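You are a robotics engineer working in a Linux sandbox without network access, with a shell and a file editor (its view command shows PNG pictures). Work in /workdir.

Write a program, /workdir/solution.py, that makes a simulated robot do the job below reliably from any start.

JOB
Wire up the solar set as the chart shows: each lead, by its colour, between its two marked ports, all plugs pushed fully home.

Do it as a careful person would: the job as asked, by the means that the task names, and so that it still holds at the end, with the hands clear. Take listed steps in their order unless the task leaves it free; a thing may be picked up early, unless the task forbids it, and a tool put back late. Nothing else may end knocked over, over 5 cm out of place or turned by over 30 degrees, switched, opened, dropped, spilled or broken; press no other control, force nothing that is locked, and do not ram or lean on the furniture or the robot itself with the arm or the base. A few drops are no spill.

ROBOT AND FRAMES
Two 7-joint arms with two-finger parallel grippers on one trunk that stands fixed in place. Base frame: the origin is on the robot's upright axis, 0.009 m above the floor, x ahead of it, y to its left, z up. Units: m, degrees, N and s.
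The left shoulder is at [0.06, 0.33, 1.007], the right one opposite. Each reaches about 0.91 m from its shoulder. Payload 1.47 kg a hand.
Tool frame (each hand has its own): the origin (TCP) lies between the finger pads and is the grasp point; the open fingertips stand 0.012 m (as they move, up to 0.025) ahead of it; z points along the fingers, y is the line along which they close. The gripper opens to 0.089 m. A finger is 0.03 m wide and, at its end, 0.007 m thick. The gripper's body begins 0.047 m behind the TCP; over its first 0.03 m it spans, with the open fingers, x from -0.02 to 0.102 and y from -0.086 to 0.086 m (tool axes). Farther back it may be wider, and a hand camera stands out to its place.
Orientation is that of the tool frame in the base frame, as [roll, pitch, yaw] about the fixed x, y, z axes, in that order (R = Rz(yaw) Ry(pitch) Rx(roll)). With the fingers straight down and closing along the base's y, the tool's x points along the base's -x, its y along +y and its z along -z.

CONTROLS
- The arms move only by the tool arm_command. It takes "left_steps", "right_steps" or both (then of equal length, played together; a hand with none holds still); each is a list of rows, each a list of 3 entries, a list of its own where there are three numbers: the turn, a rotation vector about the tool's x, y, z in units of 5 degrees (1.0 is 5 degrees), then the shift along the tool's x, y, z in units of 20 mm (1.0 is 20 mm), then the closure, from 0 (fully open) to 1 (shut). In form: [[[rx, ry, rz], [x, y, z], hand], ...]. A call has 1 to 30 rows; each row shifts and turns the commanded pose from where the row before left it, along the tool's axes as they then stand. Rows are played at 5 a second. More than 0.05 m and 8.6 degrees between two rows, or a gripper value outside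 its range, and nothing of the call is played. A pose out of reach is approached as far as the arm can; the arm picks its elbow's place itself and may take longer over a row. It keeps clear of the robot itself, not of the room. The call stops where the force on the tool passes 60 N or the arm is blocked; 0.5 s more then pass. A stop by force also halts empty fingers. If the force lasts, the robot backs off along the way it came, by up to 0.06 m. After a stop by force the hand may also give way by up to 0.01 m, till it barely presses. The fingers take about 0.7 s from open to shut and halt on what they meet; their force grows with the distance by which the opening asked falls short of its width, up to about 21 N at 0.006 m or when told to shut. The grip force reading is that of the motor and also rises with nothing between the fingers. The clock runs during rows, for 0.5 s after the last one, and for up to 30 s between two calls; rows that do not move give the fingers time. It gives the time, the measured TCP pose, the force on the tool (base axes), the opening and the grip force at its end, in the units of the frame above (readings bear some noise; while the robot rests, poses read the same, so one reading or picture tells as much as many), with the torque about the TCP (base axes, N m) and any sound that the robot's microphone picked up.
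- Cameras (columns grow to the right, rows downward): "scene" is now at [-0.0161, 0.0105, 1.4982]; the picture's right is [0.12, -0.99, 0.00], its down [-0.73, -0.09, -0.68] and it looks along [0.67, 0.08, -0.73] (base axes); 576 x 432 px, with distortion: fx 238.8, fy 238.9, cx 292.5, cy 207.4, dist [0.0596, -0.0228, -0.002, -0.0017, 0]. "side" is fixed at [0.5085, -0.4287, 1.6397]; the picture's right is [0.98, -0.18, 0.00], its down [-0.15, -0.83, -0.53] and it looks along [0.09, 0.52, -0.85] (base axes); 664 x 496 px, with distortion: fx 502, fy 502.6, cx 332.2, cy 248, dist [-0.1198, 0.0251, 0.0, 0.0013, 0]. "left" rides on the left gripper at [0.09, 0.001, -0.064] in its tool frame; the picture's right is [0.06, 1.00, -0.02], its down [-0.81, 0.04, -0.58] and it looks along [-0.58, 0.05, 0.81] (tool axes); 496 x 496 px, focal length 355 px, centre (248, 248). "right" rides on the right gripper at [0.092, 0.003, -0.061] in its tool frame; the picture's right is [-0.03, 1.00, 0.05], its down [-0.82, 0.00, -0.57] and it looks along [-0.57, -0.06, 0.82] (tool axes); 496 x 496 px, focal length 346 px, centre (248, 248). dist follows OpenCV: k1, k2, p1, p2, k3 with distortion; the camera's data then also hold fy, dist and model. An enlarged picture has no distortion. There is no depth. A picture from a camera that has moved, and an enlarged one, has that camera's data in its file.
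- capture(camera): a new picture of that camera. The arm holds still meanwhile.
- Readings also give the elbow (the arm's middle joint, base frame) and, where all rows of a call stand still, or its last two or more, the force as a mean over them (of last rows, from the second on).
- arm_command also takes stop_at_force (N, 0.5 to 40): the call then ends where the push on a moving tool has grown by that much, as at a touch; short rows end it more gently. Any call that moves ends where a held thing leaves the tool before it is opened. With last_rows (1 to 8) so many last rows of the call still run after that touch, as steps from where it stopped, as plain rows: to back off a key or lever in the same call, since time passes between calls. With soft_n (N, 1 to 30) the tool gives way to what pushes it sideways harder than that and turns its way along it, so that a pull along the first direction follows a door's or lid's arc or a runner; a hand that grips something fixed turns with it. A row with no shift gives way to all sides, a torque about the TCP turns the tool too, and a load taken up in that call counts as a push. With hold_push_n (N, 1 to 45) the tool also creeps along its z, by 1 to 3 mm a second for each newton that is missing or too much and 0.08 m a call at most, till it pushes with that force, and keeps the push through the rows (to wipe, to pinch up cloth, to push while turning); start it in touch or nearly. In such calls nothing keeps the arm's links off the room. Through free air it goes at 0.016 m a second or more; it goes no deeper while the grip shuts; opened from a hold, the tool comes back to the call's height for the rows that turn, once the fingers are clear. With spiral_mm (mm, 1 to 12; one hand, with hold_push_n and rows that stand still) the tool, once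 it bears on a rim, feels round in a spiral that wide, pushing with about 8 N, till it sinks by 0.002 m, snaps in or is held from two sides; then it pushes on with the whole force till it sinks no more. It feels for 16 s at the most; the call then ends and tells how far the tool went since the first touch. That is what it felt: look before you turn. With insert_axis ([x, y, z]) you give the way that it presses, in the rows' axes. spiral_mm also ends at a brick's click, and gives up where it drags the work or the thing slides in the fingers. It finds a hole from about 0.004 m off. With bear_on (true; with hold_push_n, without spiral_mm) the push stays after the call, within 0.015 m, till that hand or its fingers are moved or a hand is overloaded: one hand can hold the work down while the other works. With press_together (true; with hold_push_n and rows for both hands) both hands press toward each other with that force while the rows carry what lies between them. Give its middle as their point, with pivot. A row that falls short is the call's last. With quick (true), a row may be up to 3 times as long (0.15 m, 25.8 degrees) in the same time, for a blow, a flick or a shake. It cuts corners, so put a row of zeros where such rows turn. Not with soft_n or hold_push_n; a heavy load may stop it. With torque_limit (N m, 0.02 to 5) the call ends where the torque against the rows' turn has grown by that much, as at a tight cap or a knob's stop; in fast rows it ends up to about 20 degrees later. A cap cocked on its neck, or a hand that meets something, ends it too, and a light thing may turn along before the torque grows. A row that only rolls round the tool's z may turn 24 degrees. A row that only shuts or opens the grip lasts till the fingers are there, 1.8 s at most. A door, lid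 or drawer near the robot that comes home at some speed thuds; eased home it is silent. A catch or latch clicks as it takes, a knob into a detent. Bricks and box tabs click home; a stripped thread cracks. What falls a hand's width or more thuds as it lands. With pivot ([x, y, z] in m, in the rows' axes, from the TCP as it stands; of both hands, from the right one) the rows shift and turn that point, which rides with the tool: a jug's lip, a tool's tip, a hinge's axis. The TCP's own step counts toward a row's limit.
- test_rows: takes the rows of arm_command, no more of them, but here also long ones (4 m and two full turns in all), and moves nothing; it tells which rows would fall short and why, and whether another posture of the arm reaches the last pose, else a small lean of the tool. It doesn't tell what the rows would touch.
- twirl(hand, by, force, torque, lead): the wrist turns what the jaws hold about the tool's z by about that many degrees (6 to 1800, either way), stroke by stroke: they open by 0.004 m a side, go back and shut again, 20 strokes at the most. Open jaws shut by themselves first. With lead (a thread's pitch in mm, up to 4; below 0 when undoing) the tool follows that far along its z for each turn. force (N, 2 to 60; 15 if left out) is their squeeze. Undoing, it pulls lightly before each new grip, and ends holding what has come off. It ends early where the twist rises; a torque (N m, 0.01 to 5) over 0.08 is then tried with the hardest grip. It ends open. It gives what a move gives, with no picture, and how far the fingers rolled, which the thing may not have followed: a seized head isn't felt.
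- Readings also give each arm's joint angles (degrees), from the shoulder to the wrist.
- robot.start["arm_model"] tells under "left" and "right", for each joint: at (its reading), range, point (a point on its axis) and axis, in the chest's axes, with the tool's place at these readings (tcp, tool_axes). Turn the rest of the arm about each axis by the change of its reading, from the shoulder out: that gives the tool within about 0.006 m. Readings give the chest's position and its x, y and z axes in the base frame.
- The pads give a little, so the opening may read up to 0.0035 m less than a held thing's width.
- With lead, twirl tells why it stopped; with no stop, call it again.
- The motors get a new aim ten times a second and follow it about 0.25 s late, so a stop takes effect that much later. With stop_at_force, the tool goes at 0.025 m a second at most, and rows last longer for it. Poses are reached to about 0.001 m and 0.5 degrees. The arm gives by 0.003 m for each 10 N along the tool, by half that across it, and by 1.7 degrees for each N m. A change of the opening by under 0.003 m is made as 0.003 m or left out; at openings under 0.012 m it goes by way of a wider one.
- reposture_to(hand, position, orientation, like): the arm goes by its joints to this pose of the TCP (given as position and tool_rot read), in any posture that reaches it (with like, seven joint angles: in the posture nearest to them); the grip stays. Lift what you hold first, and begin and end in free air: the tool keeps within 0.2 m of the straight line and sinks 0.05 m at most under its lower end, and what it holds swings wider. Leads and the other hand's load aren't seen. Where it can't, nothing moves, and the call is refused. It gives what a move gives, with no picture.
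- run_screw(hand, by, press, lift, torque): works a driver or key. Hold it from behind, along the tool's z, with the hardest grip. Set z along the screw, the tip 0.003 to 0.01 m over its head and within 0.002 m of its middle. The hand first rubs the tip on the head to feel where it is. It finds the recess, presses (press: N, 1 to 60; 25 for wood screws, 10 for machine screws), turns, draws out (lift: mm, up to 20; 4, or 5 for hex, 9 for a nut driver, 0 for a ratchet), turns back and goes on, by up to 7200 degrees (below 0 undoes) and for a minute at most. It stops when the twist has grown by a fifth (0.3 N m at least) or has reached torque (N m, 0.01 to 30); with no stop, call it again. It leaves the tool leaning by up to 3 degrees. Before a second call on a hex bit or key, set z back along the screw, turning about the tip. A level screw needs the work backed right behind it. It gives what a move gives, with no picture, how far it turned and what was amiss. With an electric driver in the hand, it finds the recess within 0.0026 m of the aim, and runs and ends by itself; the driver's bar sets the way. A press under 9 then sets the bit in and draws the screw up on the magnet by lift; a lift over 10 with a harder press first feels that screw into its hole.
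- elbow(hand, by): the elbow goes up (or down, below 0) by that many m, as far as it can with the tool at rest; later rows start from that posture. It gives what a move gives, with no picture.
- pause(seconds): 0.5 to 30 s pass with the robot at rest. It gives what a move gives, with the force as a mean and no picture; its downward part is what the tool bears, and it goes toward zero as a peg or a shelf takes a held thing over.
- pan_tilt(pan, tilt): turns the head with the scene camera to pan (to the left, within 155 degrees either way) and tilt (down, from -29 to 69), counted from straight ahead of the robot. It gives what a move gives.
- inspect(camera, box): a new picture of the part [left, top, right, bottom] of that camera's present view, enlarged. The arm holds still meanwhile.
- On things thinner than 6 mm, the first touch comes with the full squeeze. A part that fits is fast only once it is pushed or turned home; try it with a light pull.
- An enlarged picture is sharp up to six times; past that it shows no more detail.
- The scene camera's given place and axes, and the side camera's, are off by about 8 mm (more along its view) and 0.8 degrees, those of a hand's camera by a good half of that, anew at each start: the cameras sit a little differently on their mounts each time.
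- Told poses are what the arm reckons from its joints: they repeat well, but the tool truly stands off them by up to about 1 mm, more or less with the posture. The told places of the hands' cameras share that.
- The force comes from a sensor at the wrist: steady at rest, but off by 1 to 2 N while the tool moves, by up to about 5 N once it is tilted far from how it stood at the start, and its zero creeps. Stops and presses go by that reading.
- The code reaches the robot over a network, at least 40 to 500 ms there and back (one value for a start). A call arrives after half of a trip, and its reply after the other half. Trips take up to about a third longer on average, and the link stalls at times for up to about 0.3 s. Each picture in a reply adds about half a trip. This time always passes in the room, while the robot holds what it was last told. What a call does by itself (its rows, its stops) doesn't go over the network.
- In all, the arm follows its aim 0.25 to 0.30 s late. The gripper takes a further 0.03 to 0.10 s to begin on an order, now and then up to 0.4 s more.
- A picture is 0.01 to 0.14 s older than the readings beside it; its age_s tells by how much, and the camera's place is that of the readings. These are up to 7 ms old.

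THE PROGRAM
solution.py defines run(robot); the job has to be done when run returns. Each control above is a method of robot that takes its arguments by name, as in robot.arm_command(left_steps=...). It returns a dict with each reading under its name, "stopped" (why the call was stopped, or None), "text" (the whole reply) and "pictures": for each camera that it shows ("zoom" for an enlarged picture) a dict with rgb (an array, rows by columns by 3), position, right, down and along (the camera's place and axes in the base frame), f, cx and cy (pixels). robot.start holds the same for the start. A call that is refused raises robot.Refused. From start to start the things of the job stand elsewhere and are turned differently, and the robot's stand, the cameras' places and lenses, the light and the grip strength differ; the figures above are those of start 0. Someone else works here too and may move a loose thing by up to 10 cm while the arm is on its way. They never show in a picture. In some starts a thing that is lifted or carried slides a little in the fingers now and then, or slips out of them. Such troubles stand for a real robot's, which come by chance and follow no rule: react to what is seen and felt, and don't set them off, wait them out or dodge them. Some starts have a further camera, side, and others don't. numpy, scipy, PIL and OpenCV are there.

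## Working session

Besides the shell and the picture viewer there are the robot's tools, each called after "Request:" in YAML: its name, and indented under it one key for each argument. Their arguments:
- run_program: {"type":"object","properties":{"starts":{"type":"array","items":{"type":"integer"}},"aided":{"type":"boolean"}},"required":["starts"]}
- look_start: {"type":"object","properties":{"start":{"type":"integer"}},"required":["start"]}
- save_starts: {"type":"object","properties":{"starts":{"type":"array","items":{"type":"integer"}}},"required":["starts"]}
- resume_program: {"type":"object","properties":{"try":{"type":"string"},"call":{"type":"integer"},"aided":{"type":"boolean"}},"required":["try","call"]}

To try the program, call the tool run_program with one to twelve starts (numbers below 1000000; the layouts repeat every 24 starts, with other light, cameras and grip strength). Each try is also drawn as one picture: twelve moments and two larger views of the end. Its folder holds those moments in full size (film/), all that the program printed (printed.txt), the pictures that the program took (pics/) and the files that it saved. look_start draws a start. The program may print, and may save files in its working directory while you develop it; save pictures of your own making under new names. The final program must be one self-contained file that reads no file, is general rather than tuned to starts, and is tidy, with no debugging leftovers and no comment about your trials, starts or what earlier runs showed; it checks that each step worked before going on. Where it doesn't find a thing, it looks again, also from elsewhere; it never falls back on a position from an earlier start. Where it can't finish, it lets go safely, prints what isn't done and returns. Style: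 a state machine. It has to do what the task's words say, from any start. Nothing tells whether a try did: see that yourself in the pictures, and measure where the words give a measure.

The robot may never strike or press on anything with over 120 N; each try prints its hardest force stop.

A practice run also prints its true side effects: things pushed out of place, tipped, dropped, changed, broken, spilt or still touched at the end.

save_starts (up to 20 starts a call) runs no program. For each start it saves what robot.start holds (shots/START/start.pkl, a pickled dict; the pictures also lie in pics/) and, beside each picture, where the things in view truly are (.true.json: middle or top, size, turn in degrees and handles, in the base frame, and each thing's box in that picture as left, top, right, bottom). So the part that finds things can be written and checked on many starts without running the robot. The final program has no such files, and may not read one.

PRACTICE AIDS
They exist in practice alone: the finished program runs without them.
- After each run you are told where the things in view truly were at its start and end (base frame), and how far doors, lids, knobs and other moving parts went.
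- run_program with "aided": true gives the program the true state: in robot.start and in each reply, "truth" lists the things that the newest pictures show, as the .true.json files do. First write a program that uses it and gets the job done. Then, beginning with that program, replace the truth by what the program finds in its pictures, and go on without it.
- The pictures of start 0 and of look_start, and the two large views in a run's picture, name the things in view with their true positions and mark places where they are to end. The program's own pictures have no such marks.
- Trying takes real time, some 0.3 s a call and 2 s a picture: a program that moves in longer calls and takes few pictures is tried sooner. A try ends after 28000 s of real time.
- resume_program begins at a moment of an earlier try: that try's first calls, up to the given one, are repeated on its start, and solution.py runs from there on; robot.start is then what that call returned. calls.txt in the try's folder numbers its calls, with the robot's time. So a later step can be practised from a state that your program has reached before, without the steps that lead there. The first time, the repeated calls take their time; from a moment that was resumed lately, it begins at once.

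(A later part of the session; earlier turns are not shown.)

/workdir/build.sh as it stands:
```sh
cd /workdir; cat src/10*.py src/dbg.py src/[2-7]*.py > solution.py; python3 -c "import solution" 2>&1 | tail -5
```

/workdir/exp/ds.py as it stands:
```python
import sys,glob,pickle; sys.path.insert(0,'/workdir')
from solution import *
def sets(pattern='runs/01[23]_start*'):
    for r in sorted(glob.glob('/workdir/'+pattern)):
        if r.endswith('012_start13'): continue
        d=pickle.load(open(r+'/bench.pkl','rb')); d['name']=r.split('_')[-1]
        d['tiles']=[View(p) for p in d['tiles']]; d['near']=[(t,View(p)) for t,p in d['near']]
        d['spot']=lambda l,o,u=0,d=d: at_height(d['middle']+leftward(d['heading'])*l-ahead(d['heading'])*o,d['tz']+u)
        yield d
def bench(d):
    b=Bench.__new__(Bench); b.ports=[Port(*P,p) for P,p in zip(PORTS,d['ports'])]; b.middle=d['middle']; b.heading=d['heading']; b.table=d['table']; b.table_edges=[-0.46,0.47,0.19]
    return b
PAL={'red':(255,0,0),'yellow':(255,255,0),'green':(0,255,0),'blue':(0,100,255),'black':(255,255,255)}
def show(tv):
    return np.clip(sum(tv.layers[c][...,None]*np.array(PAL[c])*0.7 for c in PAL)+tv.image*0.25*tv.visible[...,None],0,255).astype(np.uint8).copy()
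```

```bash
cd /workdir && cat src/50_bench.py src/dbg.py
```

```text
# ---------------------------------------------------------------- the bench and its survey

TILT = 45.0                 # of the fingers, when a plug is held for plugging in
PORT_RISE = 39 * MM         # of the ports over the table, until the table has been touched
DEVICE_HEIGHTS = {'SOLAR PANEL': 0.08, 'CHARGE CONTROLLER': 0.11, 'HOUSE BATTERY': 0.115,
                  'WEATHER RADIO': 0.19, 'CAMP LANTERN': 0.19, 'CABIN FAN': 0.19}

# Heading against the row, tilt, roll, distance, and the port's place in the picture.
CALIBRATION_LOOKS = [(0, 45, 0, 0.22, -24, -26), (-35, 45, 0, 0.20, -24, -26), (-30, 62, 15, 0.22, 20, -24),
                     (0, 62, 0, 0.25, 0, 2), (0, 62, 0, 0.22, 0, -27), (30, 62, -15, 0.22, -20, -24),
                     (35, 45, 0, 0.20, 24, -26), (0, 45, 0, 0.22, 24, -26), (0, 36, 0, 0.24, 0, -29)]
PORT_LOOKS = [(0, 45, 0, 0.20, 24, -27), (0, 45, 0, 0.20, -24, -27), (0, 55, 0, 0.21, 0, -27),
              (20, 55, 0, 0.24, -20, -24), (-20, 55, 0, 0.24, 20, -24)]


class Bench:
    """The robot at the table: knows the ports, and moves the arms about in the free air."""

    def __init__(self, robot):
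        self.robot = robot
        self.head = Camera(robot, 'scene')
        self.gaze = list(robot.start['head pan, tilt'])
        self.arms = [Arm(robot, 'left'), Arm(robot, 'right')]
        self.sightings = {arm: [] for arm in self.arms}
        self.ports = []
        self.middle = self.head.whole.on_plane(self.head.whole.centre, UP * WORK_HEIGHT)
        self.heading = heading_of(self.middle)
        self.table = WORK_HEIGHT - PORT_RISE
        self.table_edges = None     # right, left and front
        self.obstacles = None       # boxes that the hands keep clear of
        self.touches = []           # heights at which the fingers have met the table

    def spot(self, left, out, up=0.0):
        """The point that far left of the row's middle, out from the faces and over the table."""
        return at_height(self.middle + leftward(self.heading) * left - ahead(self.heading) * out, self.table + up)

    def left_of(self, points):
        return (points - self.middle) @ leftward(self.heading)

    def out_of(self, points):
        return (self.middle - points) @ ahead(self.heading)

    def in_row_measures(self, points):
        return np.stack([self.left_of(points), self.out_of(points), points[..., 2] - self.table], -1)

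    def boxes(self):
        """Lowest and highest (left, out, up) of each device and of each plug that is in its port."""
        boxes = []
        for device, height in DEVICE_HEIGHTS.items():
            lefts, outs, _ = self.in_row_measures(np.array([p.point for p in self.ports if p.device == device])).T
            boxes.append([(lefts.min() - 0.036, -0.1, 0), (lefts.max() + 0.036, outs.mean(), height)])
            if device == 'SOLAR PANEL':
                boxes.append([(lefts.min() - 0.085, -0.15, 0), (lefts.max() + 0.085, -0.03, 0.21)])
        for port in self.ports:
            if port.filled:
                boxes.append(self.in_row_measures(port.point) + [(-0.008, 0, -0.006), (0.008, 0.034, 0.006)])
        return np.array(boxes)

    def gap_to_devices(self, points):
        """The gap between some points and the devices, their plugs and the chart behind them."""
        points = self.in_row_measures(points)[:, None]
        low, high = self.obstacles.transpose(1, 0, 2)
        beyond = np.maximum(low - points, points - high)
        gaps = np.linalg.norm(np.maximum(beyond, 0), axis=-1) + np.minimum(beyond.max(-1), 0)
        return float(min(gaps.min(), points[..., 1].min() + 0.14))

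    def clearance(self, position, axes, opening):
        return self.gap_to_devices(position + hand_outline(opening) @ axes.T)

    def wrist_passes(self, arm, poses):
        DBG.wrist(self.gap_to_devices(np.array([arm.wrist_at(*pose) for pose in poses])), arm)  # DBG
        wrists = np.array([arm.wrist_at(*pose) for pose in poses])
        return min(self.gap_to_devices(wrists), wrists[:, 2].min() - self.table - 0.02) > 0.045

    def table_margin(self, points):
        """How far points lie inside the table's edges."""
        right, left, front = self.table_edges
        lefts = self.left_of(points)
        return np.minimum(np.minimum(lefts - right, left - lefts), front - self.out_of(points))

    def top_view(self, views, middle, width, depth, step, sought=None):
        sheet = Sheet(middle, -leftward(self.heading), -ahead(self.heading), width, depth, step)
        eye, blind = views[0].origin, np.zeros(sheet.shape, np.uint8)
        for low, high in self.obstacles[self.obstacles[:, 1, 2] > middle[2] - self.table + 0.02]:
            high[2] = min(high[2], eye[2] - self.table - 0.02)
            corners = np.array([self.spot(*corner) for corner in itertools.product(*zip(low, high + MM))])
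            shadow = eye + (corners - eye) * (middle[2] - eye[2]) / (corners[:, 2:] - eye[2])
            cv2.fillConvexPoly(blind, cv2.convexHull(np.int32(sheet.cell(shadow))), 1)
        return TopView(sheet, views, (blind == 0) & (self.table_margin(sheet.points) > 0), sought)

    def survey(self):
        """The whole table in front of the devices, as the head sees it with the arms out of the way."""
        for arm in self.arms:
            self.park(arm)
        self.head.capture()
        views = [self.head.enlarge_about(self.spot(left, 0.1), 0.17) for left in (0.39, 0.13, -0.13, -0.39)]
        self.table_edges = self.table_edges or self.find_table_edges(views)
        return self.top_view(views, self.spot(0, 0.09, 5 * MM), 1.1, 0.28, MM)

    def survey_by_hand(self, left):
        """One stretch of the table, as a hand's camera sees it from above."""
        middle = self.spot(left, 0.08)
        arm = min(self.arms, key=lambda arm: level_distance(arm.kinematics.shoulder, middle))
        self.hover(arm, middle, tool_axes(self.heading, 15), 0.42)
        views = [arm.camera.enlarge_about(self.spot(left + side, 0.08), 0.14) for side in (0.13, -0.13)]
        return self.top_view(views, self.spot(0, 0.09, 5 * MM), 1.1, 0.28, MM)

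    def find_table_edges(self, views):
        """Where the table's even shade ends to the right, to the left and in front."""
        sheet = Sheet(self.spot(0, 0.16), leftward(self.heading), -ahead(self.heading), 1.16, 0.28, 2 * MM)
        grey = sheet.draw(views)[0].mean(-1)
        light = np.log(cv2.medianBlur(np.uint8(grey), 15) + 5.0)
        lefts, outs = self.left_of(sheet.points[0]), self.out_of(sheet.points[:, 0])
        along_row, outward = np.median(light[outs < 0.15], 0), np.median(light[:, np.abs(lefts) < 0.35], 1)
        far_side = np.median(grey[outs < 0.06], 0)
        along_row -= far_side < 0.6 * ndimage.median_filter(far_side, 21)      # a dark slit before the next table

        def edge(profile, places, beyond, unseen):
            steps = places[(np.abs(np.gradient(profile)) > 0.035) & (places > beyond)]
            return min(steps, default=unseen) - 4 * MM

        half = edge(along_row, np.abs(lefts), 0.41, lefts.max()) - 0.01     # the row stands about in the middle
        edges = -edge(along_row, -lefts, 0.41, half), edge(along_row, lefts, 0.41, half)
        DBG.log('edges', *edges, edge(outward, outs, 0.12, outs.max()))  # DBG
        return *edges, edge(outward, outs, 0.12, outs.max())

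    def hover(self, arm, point, axes, least_height):
        """Brings a hand's camera straight over a point, with the hand as nearly in these axes as it can be."""
        spot = point + ahead(self.heading) * min(self.out_of(point) - 0.03, 0)
        toward = heading_of(point - arm.kinematics.shoulder)
        others = [tool_axes(toward + turn, tilt) for turn in (0, 45, -45, 90, -90) for tilt in (52, 22)]
        for choice in [axes] + sorted(others, key=lambda other: np.linalg.norm(turn_between(axes, other))):
            for height in least_height + np.arange(4) * 0.04:
                stand = at_height(spot, self.table + height) - choice @ arm.camera.mount_origin
                if self.clearance(stand, choice, FULL_OPENING) > 0.012:
                    break
            if arm.kinematics.comfort(stand, choice) > 0 and self.fly(arm, stand, choice):
                return
        raise Setback(f'the {arm.name} hand cannot get over the lead')

    def look_down(self, arm, colour, point, axes, height=0.23):
        """A close view from above of the lead that is thought to be at a point."""
        self.hover(arm, point, axes, height)
        view = arm.camera.enlarge_about(point, 0.07)
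        return self.top_view([view], point + UP * MM, 0.12, 0.12, 0.35 * MM, colour)

    def parking_poses(self, arm, targets):
        """High poses for an idle arm; first those that leave the head's view of the targets free."""
        eye = self.head.whole.origin
        sights = np.array([unit(target - eye) for target in targets])
        poses = []
        for swing in (20, 10, 35, 0, 50):
            position = at_height(arm.kinematics.shoulder + ahead(arm.side * swing) * 0.41, 1.27)
            axes = tool_axes(arm.side * swing, 30)
            angles = arm.kinematics.elbow_up_angles(position, axes)
            if angles is not None:
                joints = np.vstack([arm.kinematics.forward(np.radians(angles))[2][[0, 2, 5, 6]], position])
                links = np.vstack([np.linspace(a, b, 5)[1:] for a, b in zip(joints, joints[1:])]) - eye
                gap = np.sqrt(np.min(np.sum(links ** 2, 1)[:, None] - (links @ sights.T) ** 2))
                poses.append((min(gap, 0.11), position, axes))
        return [pose[1:] for pose in sorted(poses, key=lambda pose: -pose[0])]

    def rise(self, arm):
        """Takes the hand up and away from the devices."""
        if arm.aim[2] < self.table + 0.24:
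            back = ahead(self.heading) * np.clip(0.09 - self.out_of(arm.aim), 0, 0.06)
            low = at_height(arm.aim - back / 3, max(arm.aim[2], self.table + 0.09))
            arm.follow([(low, arm.aim_axes), (at_height(arm.aim - back, self.table + 0.25), arm.aim_axes)], 0.015)

    def park(self, arm, targets=None):
        if arm.parked and targets is None:
            return
        self.rise(arm)
        usual = [self.spot(left, out) for left in (-0.47, 0, 0.52) for out in (0, 0.2)]
        poses = self.parking_poses(arm, targets or usual)
        if not any(arm.reposture(*pose) for pose in poses):
            arm.follow([(at_height(arm.aim, max(arm.aim[2], 1.1)), arm.aim_axes), poses[0]])
            arm.reposture(*poses[0])
        arm.parked = targets is None

    def way_to(self, arm, position, axes, opening):
        """Poses that lead an empty hand to a pose, high enough to pass the devices."""
        for lift in (None, 0.12, 0.16, 0.2, 0.26):
            way = [(position, axes)]
            if lift:
                height = max(arm.aim[2], position[2], self.table + lift)
                way = [(at_height(arm.aim, height), arm.aim_axes), (at_height(position, height), axes)] + way
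            gaps = [self.clearance(*pose, opening) for pose in arm.rows(way, 0.02, 10)[1]]
            if min(gaps) >= min(0.015, gaps[0], gaps[-1]):
                break
        return way

    def fly(self, arm, position, axes, opening=FULL_OPENING, onward=()):
        """Takes an empty hand to a pose over the table, in a posture that also reaches the onward poses."""
        if arm.kinematics.spare_reach(position, axes) < 3 * MM:
            return False
        for other in self.arms:
            if other is not arm:
                self.park(other)
        if abs(arm.width - opening) > 2 * MM:
            arm.set_opening(opening)
        parked = arm.aim[2] > self.table + 0.4
        for posture_at in ([] if parked else [None]) + [(position, axes), *onward[-1:]]:
            if posture_at:
                self.rise(arm)
                above = posture_at[0] - ahead(self.heading) * max(0.06 - self.out_of(posture_at[0]), 0)
                arm.reposture(at_height(above, max(above[2], self.table + 0.29)), posture_at[1])
            way = self.way_to(arm, position, axes, opening)
            poses = way + list(onward)
            if (self.wrist_passes(arm, poses) and arm.can_follow(poses) and arm.follow(way)
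                    and self.wrist_passes(arm, poses[len(way) - 1:])):
                return bool(np.linalg.norm(arm.position - position) < 6 * MM)
        return False

    def turn_head(self, pan, tilt):
        self.robot.pan_tilt(pan=float(pan), tilt=float(tilt))

    def find_ports(self):
        for pan, tilt, sight in ((0, 0, None), (0, 5, -0.4), (0, -5, 0.4), (30, 0, None), (-30, 0, None)):
            if pan or tilt:
                self.turn_head(self.gaze[0] + pan, self.gaze[1] + tilt)
            for arm in self.arms:
                self.park(arm, sight and [self.spot(sight, 0)])
            for middle, heading in guess_rows(self.head.capture()) + [(self.middle, self.heading)]:
                views = [self.head.enlarge_about(middle + leftward(heading) * left, 0.16)
                         for left in (0.36, 0.12, -0.12, -0.36)]
                try:
                    self.ports = name_ports(views, middle, heading)
                except Setback as setback:  # DBG
                    DBG.log(setback)  # DBG
                    continue  # DBG
                except Setback:
                    continue
                self.middle, self.heading = fit_row([port.point for port in self.ports])
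                self.obstacles = self.boxes()
                return
        raise Setback('the ports were not found')

    def read_chart(self):
        for radius, up in ((0.3, 0.26), (0.25, 0.26), (0.36, 0.3), (0.28, 0.2)):
            for arm in self.arms:
                if radius != 0.3 or arm.side * self.heading > 20:
                    self.park(arm, [self.spot(left, -0.33, 0.4) for left in (-0.25, -0.1, 0.1, 0.25)])
            self.head.capture()
            try:
                return read_chart(self.head.enlarge_about(self.spot(0, -0.25, up), radius), self.ports)
            except Setback as setback:  # DBG
                DBG.log(setback)  # DBG
            except Setback:
                continue
        raise Setback('the chart could not be read')

    def look_at_port(self, arm, port, look, doubt):
        """Adds a sighting of the port by this hand's camera; tells whether that worked."""
        turn, tilt, roll, distance, right, down = look
        guess = port.as_seen_by.get(arm, port.point)
        toward = np.clip(wrap(heading_of(guess - arm.kinematics.shoulder) - self.heading), -45, 45)
        for give in (0, 0.3, 0.6):
            axes = tool_axes(self.heading + turn + give * (toward - turn), tilt, roll)
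            stand = arm.camera.stand_for(guess, axes, distance + give * 0.1, right, down)
            if arm.kinematics.spare_reach(stand, axes) > 0.015:
                break
        if not self.fly(arm, stand, axes):
            return False
        view = arm.camera.enlarge_about(guess, 1.3 * doubt + 0.012)
        pixel = sight_port(view, port, guess, self.heading, doubt)
        if pixel is None and doubt > 0.007: DBG.log('not sighted', port, look)  # DBG
        if pixel is not None:
            self.sightings[arm].append((port, view, pixel, arm.angles))
        return pixel is not None

    def shows_empty(self, arm, port):
        """Whether the opening of a port that this hand has measured can be seen, with no plug in it."""
        for look in PORT_LOOKS[:2]:
            if self.look_at_port(arm, port, look, 0.006):
                _, view, pixel, _ = self.sightings[arm].pop()
                if np.linalg.norm(sight_miss(view, pixel, port.place_for(arm), arm.camera.fix)) < 2 * MM:
                    return True
        return False

    def calibrate(self, arm, port):
        """Finds how this arm's joints and camera truly sit, from looks at two ports out of many poses."""
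        sightings = self.sightings[arm] = []
        arm.camera.fix = np.zeros(6)
        for look in ((0, 55, 0, 0.3, 14, -20), (0, 55, 0, 0.3, -14, -20), (20, 55, 0, 0.34, 0, -20),
                     (-20, 55, 0, 0.34, 0, -20)):
            if len(sightings) < 2:
                self.look_at_port(arm, port, look, 0.045)
        if len(sightings) < 2:
            raise Setback(f'the {arm.name} hand did not see the port {port}')
        port.as_seen_by[arm] = meeting_point([view.ray(pixel) for _, view, pixel, _ in sightings])
        if np.linalg.norm(port.as_seen_by[arm] - port.point) > 0.08:
            del port.as_seen_by[arm]
            raise Setback(f'the {arm.name} hand mistook the port {port}')
        self.update_row()
        for look in CALIBRATION_LOOKS:
            self.look_at_port(arm, port, look, 0.012)
        if len(sightings) < 6:
            raise Setback(f'the {arm.name} hand got too few looks at the port {port}')
        self.adjust(arm)
        within_reach = [other for other in self.ports
                        if not other.filled and arm.kinematics.comfort(*socket_pose(self, other)) > 0.02]
        farthest = max(within_reach, key=lambda other: level_distance(other.point, port.point), default=port)
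        for look in PORT_LOOKS[:3] + CALIBRATION_LOOKS[1::4]:
            self.look_at_port(arm, farthest, look, 0.014)
        self.adjust(arm)

    def see_to_camera(self, arm, attempt):
        """Calibrates a hand's camera unless that is done; each attempt takes another port for it."""
        if len(self.sightings[arm]) < 6:
            by_reach = sorted((port for port in self.ports if not port.filled),
                              key=lambda port: abs(level_distance(port.point, arm.kinematics.shoulder) - 0.7))
            self.calibrate(arm, by_reach[attempt % len(by_reach[:3])])

    def measure(self, arm, port):
        """Measures a port with the hand that is to plug into it."""
        self.see_to_camera(arm, port.attempts)
        known = len(self.sightings[arm])
        for look in PORT_LOOKS:
            if self.looks_at(arm, port) < 2:
                self.look_at_port(arm, port, look, 0.014)
        if len(self.sightings[arm]) > known:
            self.adjust(arm)
        if self.looks_at(arm, port) < 2:
            raise Setback(f'the port {port} could not be measured')

    def looks_at(self, arm, port):
        return sum(seen is port for seen, *_ in self.sightings[arm])

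    def adjust(self, arm):
        sightings = self.sightings[arm]
        errors, places, misses = adjust_arm(arm.kinematics, sightings)
        while misses.max() > 1.2 * MM:
            DBG.log('drop sighting', misses * 1000)  # DBG
            del sightings[misses.argmax()]
            errors, places, misses = adjust_arm(arm.kinematics, sightings)
        if len(sightings) < 6 or np.any(np.abs(errors) > 5 * ARM_DOUBT):
            sightings.clear()
            raise Setback(f'the looks of the {arm.name} hand do not agree')
        arm.camera.fix, arm.joint_errors = errors[:6], errors[6:]
        for port, place in places.items():
            if self.looks_at(arm, port) >= 2:
                port.as_seen_by[arm] = place
        DBG.log('adjust', arm.name, (errors * 1000).round(1), 'miss %.2f %.2f' % (misses.mean() * 1000, misses.max() * 1000), port.label, place)  # DBG
        self.update_row()

    def update_row(self):
        """Brings the head's camera, and the ports that only it has seen, in line with the hands."""
        measured = [port for port in self.ports if port.as_seen_by]
        for port in measured:
            port.point = np.mean(list(port.as_seen_by.values()), 0)
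        likely_fix = np.array([8 * MM, 8 * MM, 14 * MM, 0.014, 0.014, 0.014])
        self.head.fix = least_squares(lambda fix: np.concatenate(
            [sight_miss(*port.sighting, port.point, fix) / MM for port in measured] + [fix / likely_fix]),
            np.zeros(6), x_scale=MM).x
        height = np.median([port.point[2] for port in measured])
        for port in self.ports:
            if not port.as_seen_by:
                view, pixel = port.sighting
                port.point = view.correct(self.head.fix).on_plane(pixel, UP * height)
        self.middle, self.heading = fit_row([port.point for port in self.ports])
        self.table = np.median(self.touches or [height - PORT_RISE])
        self.obstacles = self.boxes()


NO_EDGE = False


class DBG:
    t = 0
    verbose = False
    n = 0
    cands = []

    @staticmethod
    def log(*a):
        with np.printoptions(precision=4, suppress=True, linewidth=200, legacy='1.25'):
            import builtins
            with open('log.txt', 'a') as f:
                builtins.print('[%.0f]' % DBG.t, *[round(float(x), 4) if isinstance(x, (float, np.floating)) else x for x in a], file=f)

    @staticmethod
    def reply(arm, reply):
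        DBG.t = reply['t']
        arm.joints = reply[arm.name + '_joint angles']
        arm.elbow = reply[arm.name + '_elbow']
        extra = [l for l in reply['text'].splitlines() if not l.startswith(('t:', 'left_', 'right_', 'chest', 'head pan', 'left joints', 'right joints')) and 'as much as was asked' not in l]
        extra = [l for l in extra if 'first touch' not in l and 'sank and bears' not in l and l != 'heard: snap' and ' so far' not in l]
        if extra or DBG.verbose:
            DBG.log('MSG', arm.name, extra, arm.position, arm.force, arm.width)

    @staticmethod
    def begin(port, gap, p0=None):
        DBG.gap = gap
        DBG.p0 = p0
        with open('steps.txt', 'a') as f:
            f.write('\n[%.0f] %s %s:' % (DBG.t, port.device.split()[1][:3] + port.label[:3], port.kind[-1]))

    @staticmethod
    def step(arm, d, f0, give):
        if DBG.p0 is None: DBG.p0 = arm.position
        o = (arm.position - DBG.p0) * 1000
        with open('steps.txt', 'a') as f:
            f.write(' %.1f/%.0fN(%.1f,%.1f|%.0f,%.0f)%s' % (DBG.gap(arm.position) * 1000, (f0 - arm.force) @ d, o @ np.cross(UP, d), o[2], (f0 - arm.force) @ np.cross(UP, d), (f0 - arm.force)[2], '*' * arm.heard_snap()))
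        with open('give.txt', 'a') as f:
            f.write(' '.join('%.5f' % v for v in (arm.name == 'left', *d, *(f0 - arm.force), *give, *arm.position, *arm.angles)) + '\n')

    @staticmethod
    def wrist(gap, arm):
        if gap < 0.06: DBG.log('WRIST', gap, np.degrees(arm.angles).round())

    @staticmethod
    def save(name, img):
        DBG.n += 1
        img = np.clip(img, 0, 255).astype(np.uint8)
        cv2.imwrite('d%03d_%s.jpg' % (DBG.n, name), img[..., ::-1] if img.ndim == 3 else img)

    @staticmethod
    def dump(name, obj):
        import pickle
        pickle.dump(obj, open(name + '.pkl', 'wb'))


    @staticmethod
    def truth(w):
        if 'truth' not in w.bench.robot.start: return []
        t = w.bench.robot.capture(camera=w.errand.arm.name if w.errand else 'scene')['truth']
        return t if isinstance(t, list) else t['things']

    @staticmethod
    def mark(tv, plugs):
        im = np.clip(tv.image / np.median(tv.image, (0, 1)) * 150, 0, 255).astype(np.uint8).copy()
        im[cv2.morphologyEx((np.max(list(tv.layers.values()), 0) > 0.6).astype(np.uint8), cv2.MORPH_GRADIENT, np.ones((2, 2))) > 0] = 255
        for p in plugs:
            cv2.arrowedLine(im, np.int32(tv.sheet.cell(p.point(-p.length / 2))), np.int32(tv.sheet.cell(p.point(p.length / 2))), (255, 0, 255), 1)
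        return im

    @staticmethod
    def survey(w):
        DBG.save('survey', DBG.mark(w.view, sum(w.loose.values(), [])))
        DBG.log('pic', DBG.n)

    @staticmethod
    def snapshot(w):
        import pickle
        class P(pickle.Pickler):
            def persistent_id(self, o):
                if o is w.bench.robot: return 'robot'
                if isinstance(o, type) and o.__module__ == DBG.__module__: return 'cls ' + o.__name__
                if isinstance(o, np.ndarray) and o.size > 20000: return 'none'
        with open('snap_%04d.pkl' % DBG.t, 'wb') as f: P(f).dump((w, DBG.t))

    @staticmethod
    def restore(robot, path):
        import pickle
        class U(pickle.Unpickler):
            def persistent_load(self, k):
                return robot if k == 'robot' else None if k == 'none' else globals()[k[4:]]
        w = Wiring.__new__(Wiring)
        old, DBG.t = U(open(path, 'rb')).load()
        return old

    @staticmethod
    def near(w, view, plugs):
        DBG.save('near', DBG.mark(view, plugs))

    @staticmethod
    def inhand(w, tag):
        e = w.errand; arm = e.arm
        sh = arm.position + arm.axes @ e.shoulder
        if tag == 'left': sh = e.port.as_seen_by[arm]
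        T = [t for t in DBG.truth(w) if t['name'] == e.port.colour + ' plug']
        if T:
            t = min(T, key=lambda t: np.linalg.norm(t['centre'] - sh))
            h = heading_of(arm.axes[:, 2]); d = np.array(t['centre']) - sh
            DBG.log('TRUE', tag, np.array([d @ ahead(h), d @ leftward(h), d[2]]).round(4) * 1000, 'yaw %.0f' % wrap(t['yaw'] + 90 - h), 'tilt', t['tilt'], t['size'] if tag == 'shut' else '')

    @staticmethod
    def end(w):
        import time
        DBG.log('END', [p.attempts for p in w.bench.ports], [int(p.home) for p in w.bench.ports], time.process_time())
        DBG.dump('ports', dict(heading=w.bench.heading, ports=[(str(p), p.colour, p.point, p.filled) for p in w.bench.ports]))
```

```bash
cd /workdir && python3 tale.py 045 2>&1 | tail -40; cat story.py; cat resume.sh
```

```text
74: 0dusb.bla 1dbat.red 2dsol.yel 3Tusb 4Trad 5Tlam 6Tlan 7dfan.blu 8Tfan2 9Tfan 10Tout 11Tsol 12Tcha 13Tbat!room 14dbat.red 15Tbat
77: 0dsol.P 1drad.bla 2Tusb 3Trad 4Tlam 5Tlan 6dfan2.blu 7Tfan 8dfan2.blu!along 9Tfan2 10Tbat 11Tcha 12Tout 13dsol.yel 14Tsol
79: 0dsol.P 1dout.yel 2dusb.bla 3Tusb 4Trad!room 5drad.bla 6Trad!room 7Tbat 8Trad!room 9Tcha 10Trad!room 11drad.gre 12Trad 13Tlan 14Tlam 15Tfan2 16Tout 17Tsol!down 18Tsol!sit 19Tfan!room 20dfan.blu 21Tfan 22dsol.yel 23Tsol
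81: 0dsol.yel 1drad.P 2dout.yel 3Tusb 4Tbat 5Tcha!room 6Tout 7Tsol!gone 8dfan.blu {heard: thud, thud} 9Tcha 10Tsol!gone 11Trad!room 12drad.bla 13drad.bla 14drad.bla!along 15drad.bla!along 16Hrad 17Trad 18Tlan rim2 19Tlam 20dsol.yel 21Tsol LOOK LOOK LOOK LOOK LOOK LOOK LOOK LOOK PRESS
84: 0dusb.bla 1drad.bla 2Tusb 3Trad 4Tlan 5Tcha!room 6dcha.red 7Tcha {m} 8Tbat 9Tout 10Tsol 11Tlam 12Tfan 13dfan2.blu 14Tfan2
93: 0dusb.bla 1drad.bla 2dcha.P 3dsol.P 4dbat.red 5Trad 6Tusb 7dlan.gre 8dlan.gre!way 9dlan.gre {m}!way 10dlan.gre!way 11dlan.gre {m}!way 12Tlam!room 13dlam.red 14dbat.red 15Tout 16Tlam 17Hlan {heard: thud, thud, thud, thu}!along 18dsol.yel {m} {slip} 19dsol.yel 20dsol.yel 21Tsol rim PRESS 22dlan.gre 23dlan.P 24Tlan LOOK LOOK LOOK LOOK LOOK LOOK LOOK LOOK PRESS PRESS PRESS
# usage: story.py 019_start25 first last x0 x1 [cols] : surveys with the errand that followed
import sys,re,cv2,numpy as np
r=sys.argv[1]; a,b,x0,x1=map(int,sys.argv[2:6]); cols=int(sys.argv[6]) if len(sys.argv)>6 else 4
S=[]
for l in open(f'runs/{r}/log.txt'):
    m=re.match(r'\[(\d+)\] pic (\d+)',l)
    if m: S.append([int(m[2]),'#%d %s'%(len(S),m[1]),''])
    m=re.search(r">> (take|drag|haul)_\w+ \('(.*?)'",l)
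    if m: S[-1][1]+=' %s %s'%(m[1],' '.join(m[2].split()[1:]))
    m=re.search(r'SETBACK (.*)',l)
    if m and S: S[-1][2]=m[1][4:44]
ims=[]; w=1500//cols
for n,t,s in S[a:b]:
    im=cv2.imread(f'runs/{r}/d{n:03d}_survey.jpg')[:,x0:x1]; im=cv2.resize(im,(w,im.shape[0]*w//im.shape[1]),interpolation=cv2.INTER_AREA)
    cv2.putText(im,t,(2,im.shape[0]-16),0,0.4,(0,0,0),1,16); cv2.putText(im,s,(2,im.shape[0]-3),0,0.4,(0,255,255),1,16); ims.append(im)
print(len(S)); ims+=[ims[0]*0]*(-len(ims)%cols)
cv2.imwrite('/tmp/m.png',np.vstack([np.hstack(ims[i:i+cols]) for i in range(0,len(ims),cols)]))
# usage: sh resume.sh RUN TIME : builds a solution that goes on from the snapshot at that time, and tells the call
cd /workdir; sh build.sh
f=$(ls runs/$1/snap_*.pkl | awk -F'snap_' -v t=$2 '$2+0<=t' | tail -1)
cat >> solution.py <<X


def run(robot):
    w = DBG.restore(robot, '/workdir/$f')
    w.find_ports = w.survey
    $3
    w.run()
X
python3 - <<X
import solution
solution.DBG.restore(None,'$f'); t=solution.DBG.t
print('$f',t,[l.strip() for l in open('runs/$1/calls.txt') if abs(float(l.split()[1])-t)<0.35])
X
```

```bash
cd /workdir && python3 story.py 045_start81 0 12 0 1100 2 && cp /tmp/m.png /tmp/m81.png && python3 story.py 045_start93 0 20 0 1100 2 && cp /tmp/m.png /tmp/m93.png; grep -h "choose" runs/045_start81/log.txt | head -10 | cut -c1-900
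```

```text
33
35
[156] >> choose 
[156] choose [('yellow', 'SOLAR', 'l', 'yel', -2.3), ('yellow', 'SOLAR', 'l', 'yel', -2.2), ('yellow', 'SOLAR', 'l', 'yel', -2.1), ('yellow', 'OUT', 'l', 'yel', 0.5), ('yellow', 'OUT', 'l', 'yel', 0.6), ('yellow', 'OUT', 'l', 'yel', 0.8), ('red', 'CHARGE', 'l', 'T', 3.5), ('red', 'BATTERY', 'l', 'T', 2.6), ('blue', 'POWER', 'r', 'T', 12.0), ('blue', 'FAN', 'r', 'blu', 13.0), ('blue', 'FAN', 'r', 'blu', 13.0), ('blue', 'FAN', 'r', 'blu', 13.0), ('blue', 'FAN', 'r', 'blu', 13.0), ('blue', 'FAN', 'l', 'T', 21.8), ('blue', 'FAN', 'r', 'T', 22.2), ('green', 'POWER', 'r', 'T', 12.6), ('green', 'LAMP', 'l', 'T', 10.4), ('green', 'LAMP', 'r', 'T', 7.8), ('black', 'POWER', 'r', 'P', -2.2), ('black', 'POWER', 'r', 'bla', -2.0), ('black', 'POWER', 'r', 'bla', -1.9), ('black', 'USB', 'l', 'P', -2.1), ('black', 'USB', 'l', 'bla', -2.1), ('black', 'USB', 'l', 'bla', -1.9)]
[198] >> choose 
[198] choose [('yellow', 'SOLAR', 'l', 'T', 2.5), ('yellow', 'OUT', 'l', 'yel', -1.7), ('yellow', 'OUT', 'l', 'yel', -1.8), ('yellow', 'OUT', 'l', 'yel', -1.8), ('red', 'CHARGE', 'l', 'T', 0.6), ('red', 'BATTERY', 'l', 'T', 4.4), ('blue', 'POWER', 'r', 'T', 12.0), ('blue', 'FAN', 'r', 'blu', 13.0), ('blue', 'FAN', 'r', 'blu', 13.0), ('blue', 'FAN', 'r', 'blu', 13.0), ('blue', 'FAN', 'r', 'blu', 13.0), ('blue', 'FAN', 'r', 'blu', 13.0), ('blue', 'FAN', 'l', 'T', 21.7), ('blue', 'FAN', 'r', 'T', 22.1), ('green', 'POWER', 'r', 'T', 12.6), ('green', 'LAMP', 'l', 'T', 10.4), ('green', 'LAMP', 'r', 'T', 7.8), ('black', 'POWER', 'r', 'P', -2.2), ('black', 'POWER', 'r', 'bla', -2.1), ('black', 'POWER', 'r', 'bla', -1.9), ('black', 'USB', 'l', 'P', -2.1), ('black', 'USB', 'l', 'bla', -2.1), ('black', 'USB', 'l', 'bla', -1.9)]
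[239] >> choose 
[239] choose [('yellow', 'SOLAR', 'l', 'T', 2.5), ('yellow', 'OUT', 'l', 'yel', -1.8), ('yellow', 'OUT', 'l', 'yel', -1.8), ('yellow', 'OUT', 'l', 'yel', -1.8), ('red', 'CHARGE', 'l', 'T', 0.6), ('red', 'BATTERY', 'l', 'T', 4.3), ('blue', 'POWER', 'r', 'T', 13.7), ('blue', 'FAN', 'r', 'blu', 13.0), ('blue', 'FAN', 'r', 'blu', 13.0), ('blue', 'FAN', 'r', 'blu', 13.0), ('blue', 'FAN', 'r', 'blu', 13.0), ('blue', 'FAN', 'l', 'T', 22.5), ('blue', 'FAN', 'r', 'T', 23.0), ('green', 'POWER', 'r', 'T', 10.1), ('green', 'LAMP', 'l', 'T', 14.9), ('green', 'LAMP', 'r', 'T', 11.6), ('black', 'POWER', 'l', 'T', 8.8), ('black', 'POWER', 'r', 'T', 7.9), ('black', 'USB', 'l', 'T', 3.2), ('black', 'USB', 'r', 'T', 1.3)]
[281] >> choose 
[281] choose [('yellow', 'SOLAR', 'l', 'T', 6.0), ('yellow', 'OUT', 'l', 'T', 9.7), ('red', 'CHARGE', 'l', 'T', 8.8), ('red', 'BATTERY', 'l', 'T', 3.6), ('blue', 'POWER', 'r', 'T', 16.7), ('blue', 'FAN', 'r', 'blu', 15.0), ('blue', 'FAN', 'r', 'blu', 15.0), ('blue', 'FAN', 'r', 'blu', 15.0), ('blue', 'FAN', 'r', 'blu', 15.0), ('blue', 'FAN', 'r', 'blu', 15.0), ('blue', 'FAN', 'l', 'T', 22.5), ('blue', 'FAN', 'r', 'T', 22.9), ('green', 'POWER', 'r', 'T', 10.1), ('green', 'LAMP', 'l', 'T', 14.8), ('green', 'LAMP', 'r', 'T', 11.6), ('black', 'POWER', 'l', 'T', 8.8), ('black', 'POWER', 'r', 'T', 7.9), ('black', 'USB', 'l', 'T', 3.1), ('black', 'USB', 'r', 'T', 1.3)]
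[356] >> choose 
[356] choose [('yellow', 'SOLAR', 'l', 'T', 5.3), ('yellow', 'OUT', 'l', 'T', 9.6), ('red', 'CHARGE', 'l', 'T', 9.2), ('red', 'BATTERY', 'l', 'T', 3.7), ('blue', 'POWER', 'r', 'T', 15.6), ('blue', 'FAN', 'r', 'blu', 15.0), ('blue', 'FAN', 'r', 'blu', 15.0), ('blue', 'FAN', 'r', 'blu', 15.0), ('blue', 'FAN', 'r', 'blu', 15.0), ('blue', 'FAN', 'r', 'blu', 15.0), ('blue', 'FAN', 'l', 'T', 19.0), ('blue', 'FAN', 'r', 'T', 19.4), ('green', 'POWER', 'r', 'T', 8.7), ('green', 'LAMP', 'l', 'T', 15.2), ('green', 'LAMP', 'r', 'T', 12.5), ('black', 'POWER', 'l', 'T', 4.9), ('black', 'POWER', 'r', 'T', 4.5)]
```

View /tmp/m81.png

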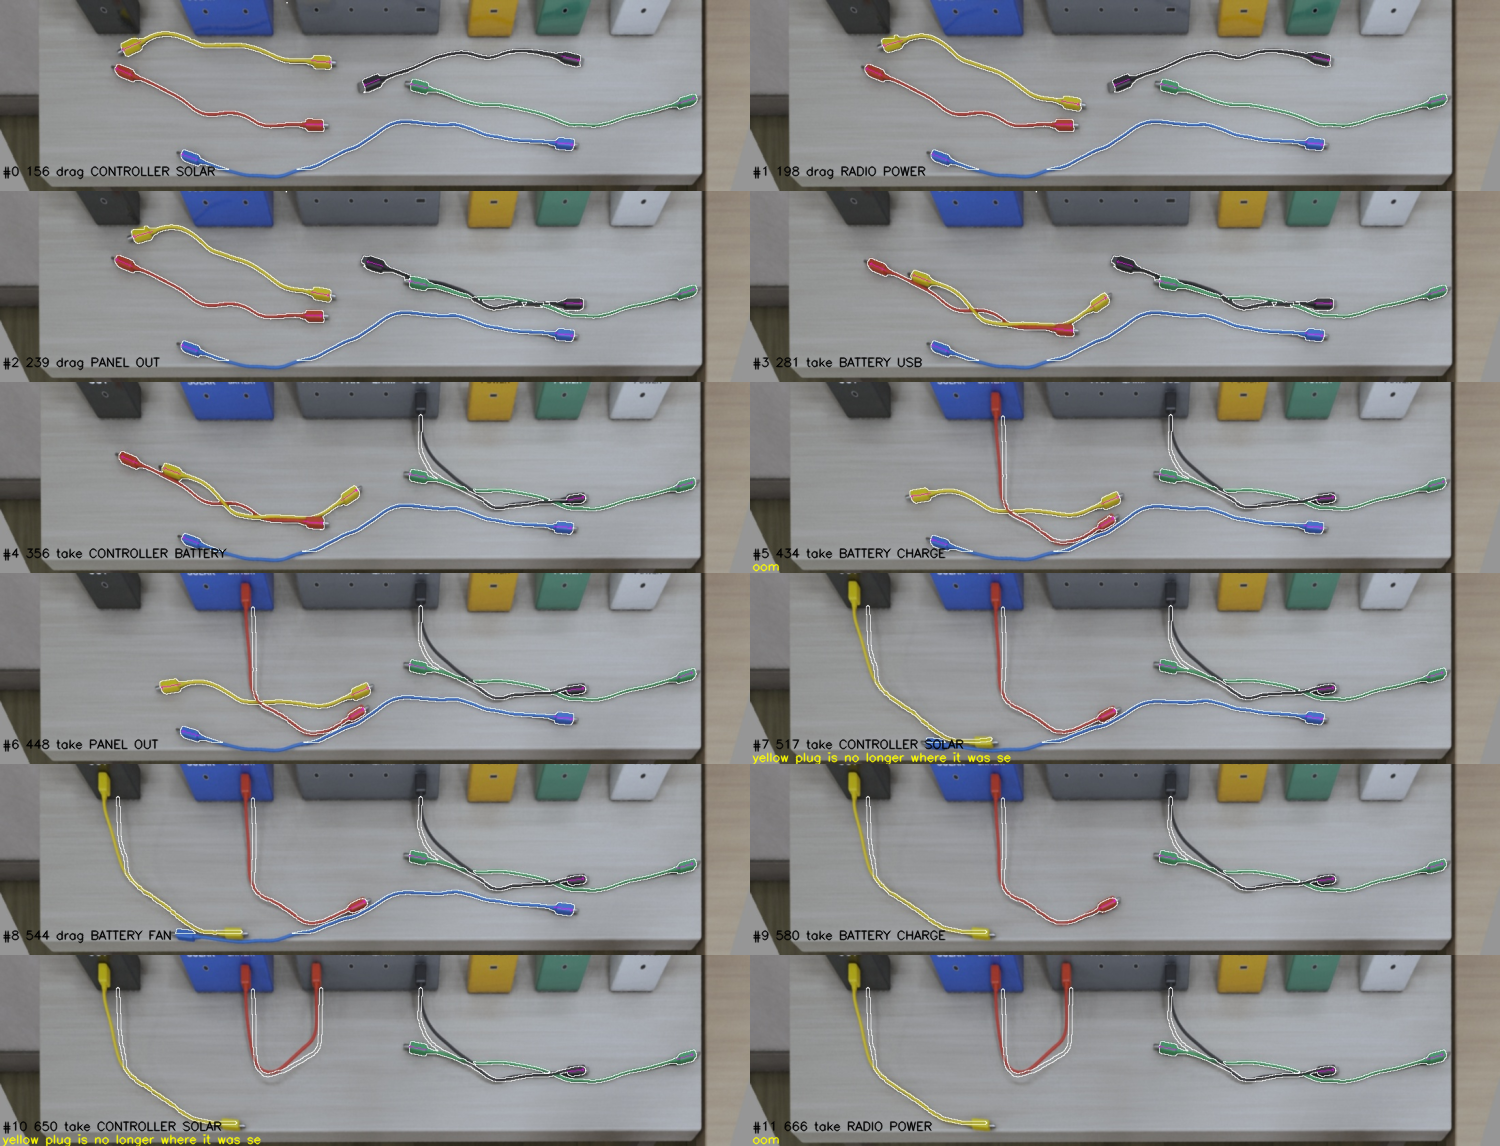

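View /tmp/m93.png

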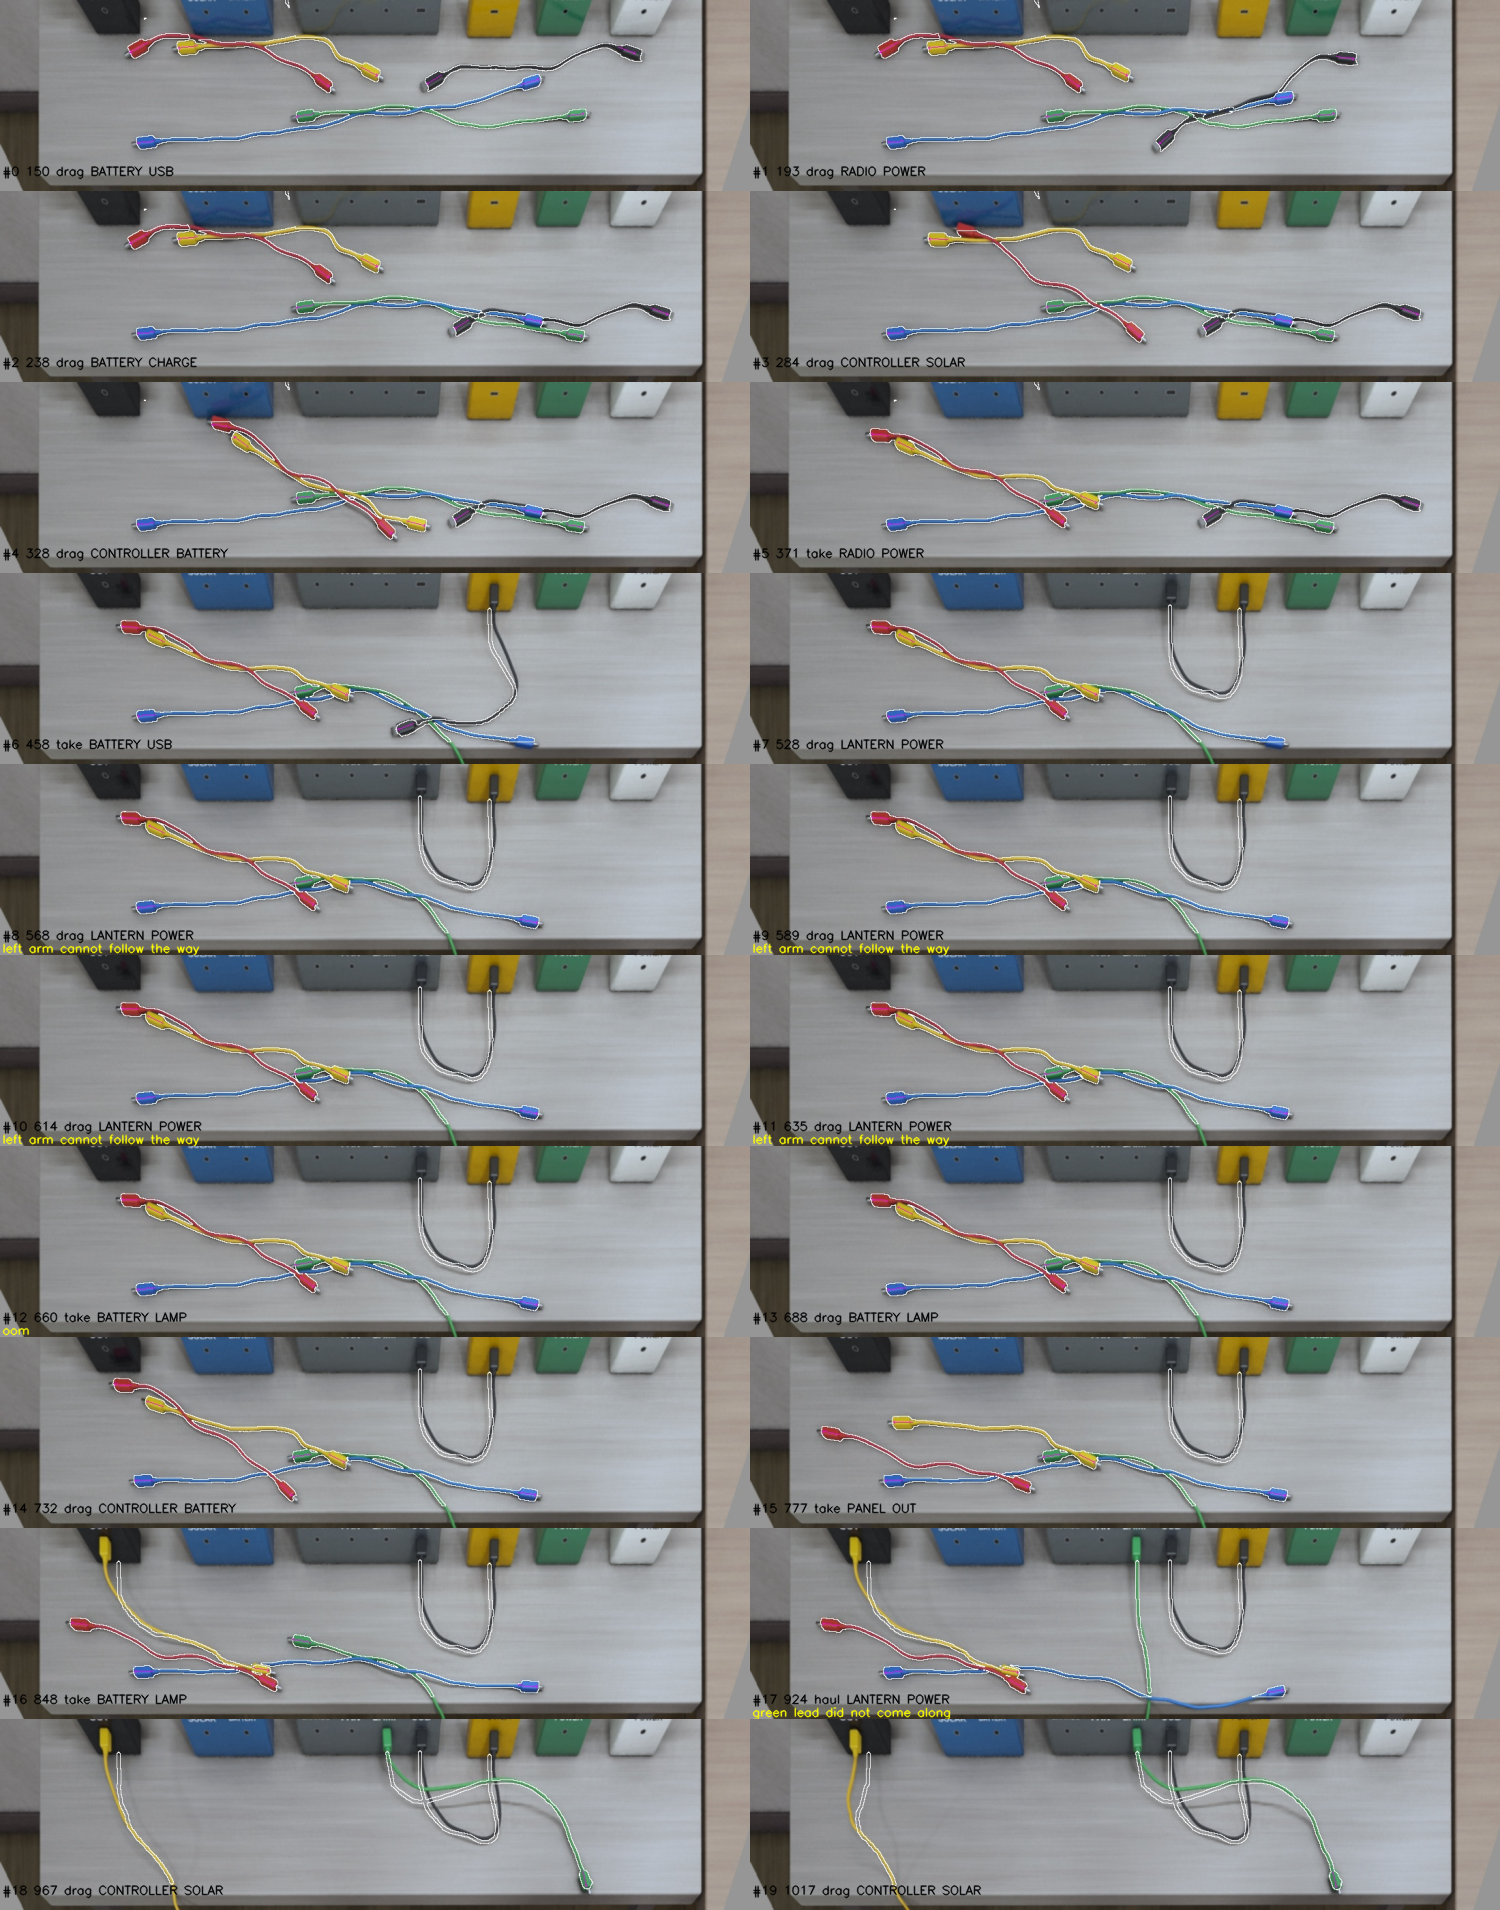

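```bash
cd /workdir && cat exp/plan.py; ls exp; cat tale.py
```

```text
import sys,time; sys.path.insert(0,'/workdir/exp')
from ds import *
import solution
class R:
    Refused=KeyError
solution.DBG.log=staticmethod(lambda *a: print(str(a)[:900]) if a[0]=='choose' else 0); solution.DBG.survey=staticmethod(lambda w:0)
for d in list(sets())[:int(sys.argv[1])]:
    r=R(); r.start=pickle.load(open('/workdir/shots/%s/start.pkl'%d['name'][5:],'rb'))
    w=Wiring(r); b=w.bench; o=bench(d); b.ports,b.middle,b.heading,b.table,b.table_edges=o.ports,o.middle,o.heading,o.table,o.table_edges; b.obstacles=b.boxes()
    for p,c in zip(b.ports,'yellow yellow red red blue green black black green blue'.split()): p.colour=c
    t=time.process_time()
    w.take_stock(b.top_view(d["tiles"],b.spot(0,0.09,0.005),1.1,0.28,1*MM))()
    print(d['name'],round(time.process_time()-t,1))
    b.ports[0].filled=True; w.take_stock(w.view)
base.py
cal.py
calfit.py
calset.pkl
calset.py
col.py
dark.py
ds.py
e1.py
e2.py
edges.py
entry.py
finals.py
first.py
held.py
held2.py
jfit.py
jfit2.py
jfit3.py
kin.py
lay.py
n2.py
n3.py
n4.py
nv.py
peek.py
plan.py
scan.py
scan2.py
scan3.py
see.py
snaps.py
tries.py
tv.py
widths.py
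# usage: tale.py 020 : one compact line of errands per start
import sys,re,glob
for r in sorted(glob.glob('/workdir/runs/%s*'%sys.argv[1])):
    out=[];n=-1
    for l in open(r+'/log.txt'):
        if '] pic ' in l: n+=1
        m=re.search(r">> (take|drag|haul)_\w+ \('(.*?)'",l)
        if m: w=m[2].split(); out.append('%d%s%s'%(n,m[1][0].upper() if m[1]!='drag' else 'd',(w[1] if w[-1]=='POWER' else w[-1]).lower()[:3]+('2' if w[-2:]==['FAN','POWER'] else '')))
        m=re.search(r'\] drag (\w+) (\w+) (\w+)',l)
        if m: out[-1]+='.'+('P' if m[2]=='True' else m[1][:3])+'^'*(m[3]=='True')
        m=re.search(r'SETBACK (.*)',l)
        if m:
            k=[v for k,v in {'no room':'room','no longer':'gone','cannot be taken':'lost','come down':'down','come along':'along','alone':'width','sit well':'sit','caught':'caught','missed':'missed','follow':'way','not go into':'into','not go home':'home'}.items() if k in m[1]]
            out.append('!'+(k[0] if k else m[1][:40]))
        if '] pushed' in l and 'snap' not in l: out.append('rim')
        if '] pressed' in l: out.append('PRESS')
        if 'MSG' in l: out.append('{'+re.search(r"\['(.*?)'",l)[1][-60:][:28]+'}' if 'heard' in l else '{slip}' if 'left the tool' in l else '{msg}')
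        if '>> look_again' in l: out.append('LOOK')
    t=' '.join(out).replace(' !','!'); t=re.sub(r'( \{msg\})+',' {m}',t); t=re.sub(r'(?: rim){2,}',lambda m:' rim%d'%(len(m[0])//4),t); print(r.split('_start')[1]+':',t)
```

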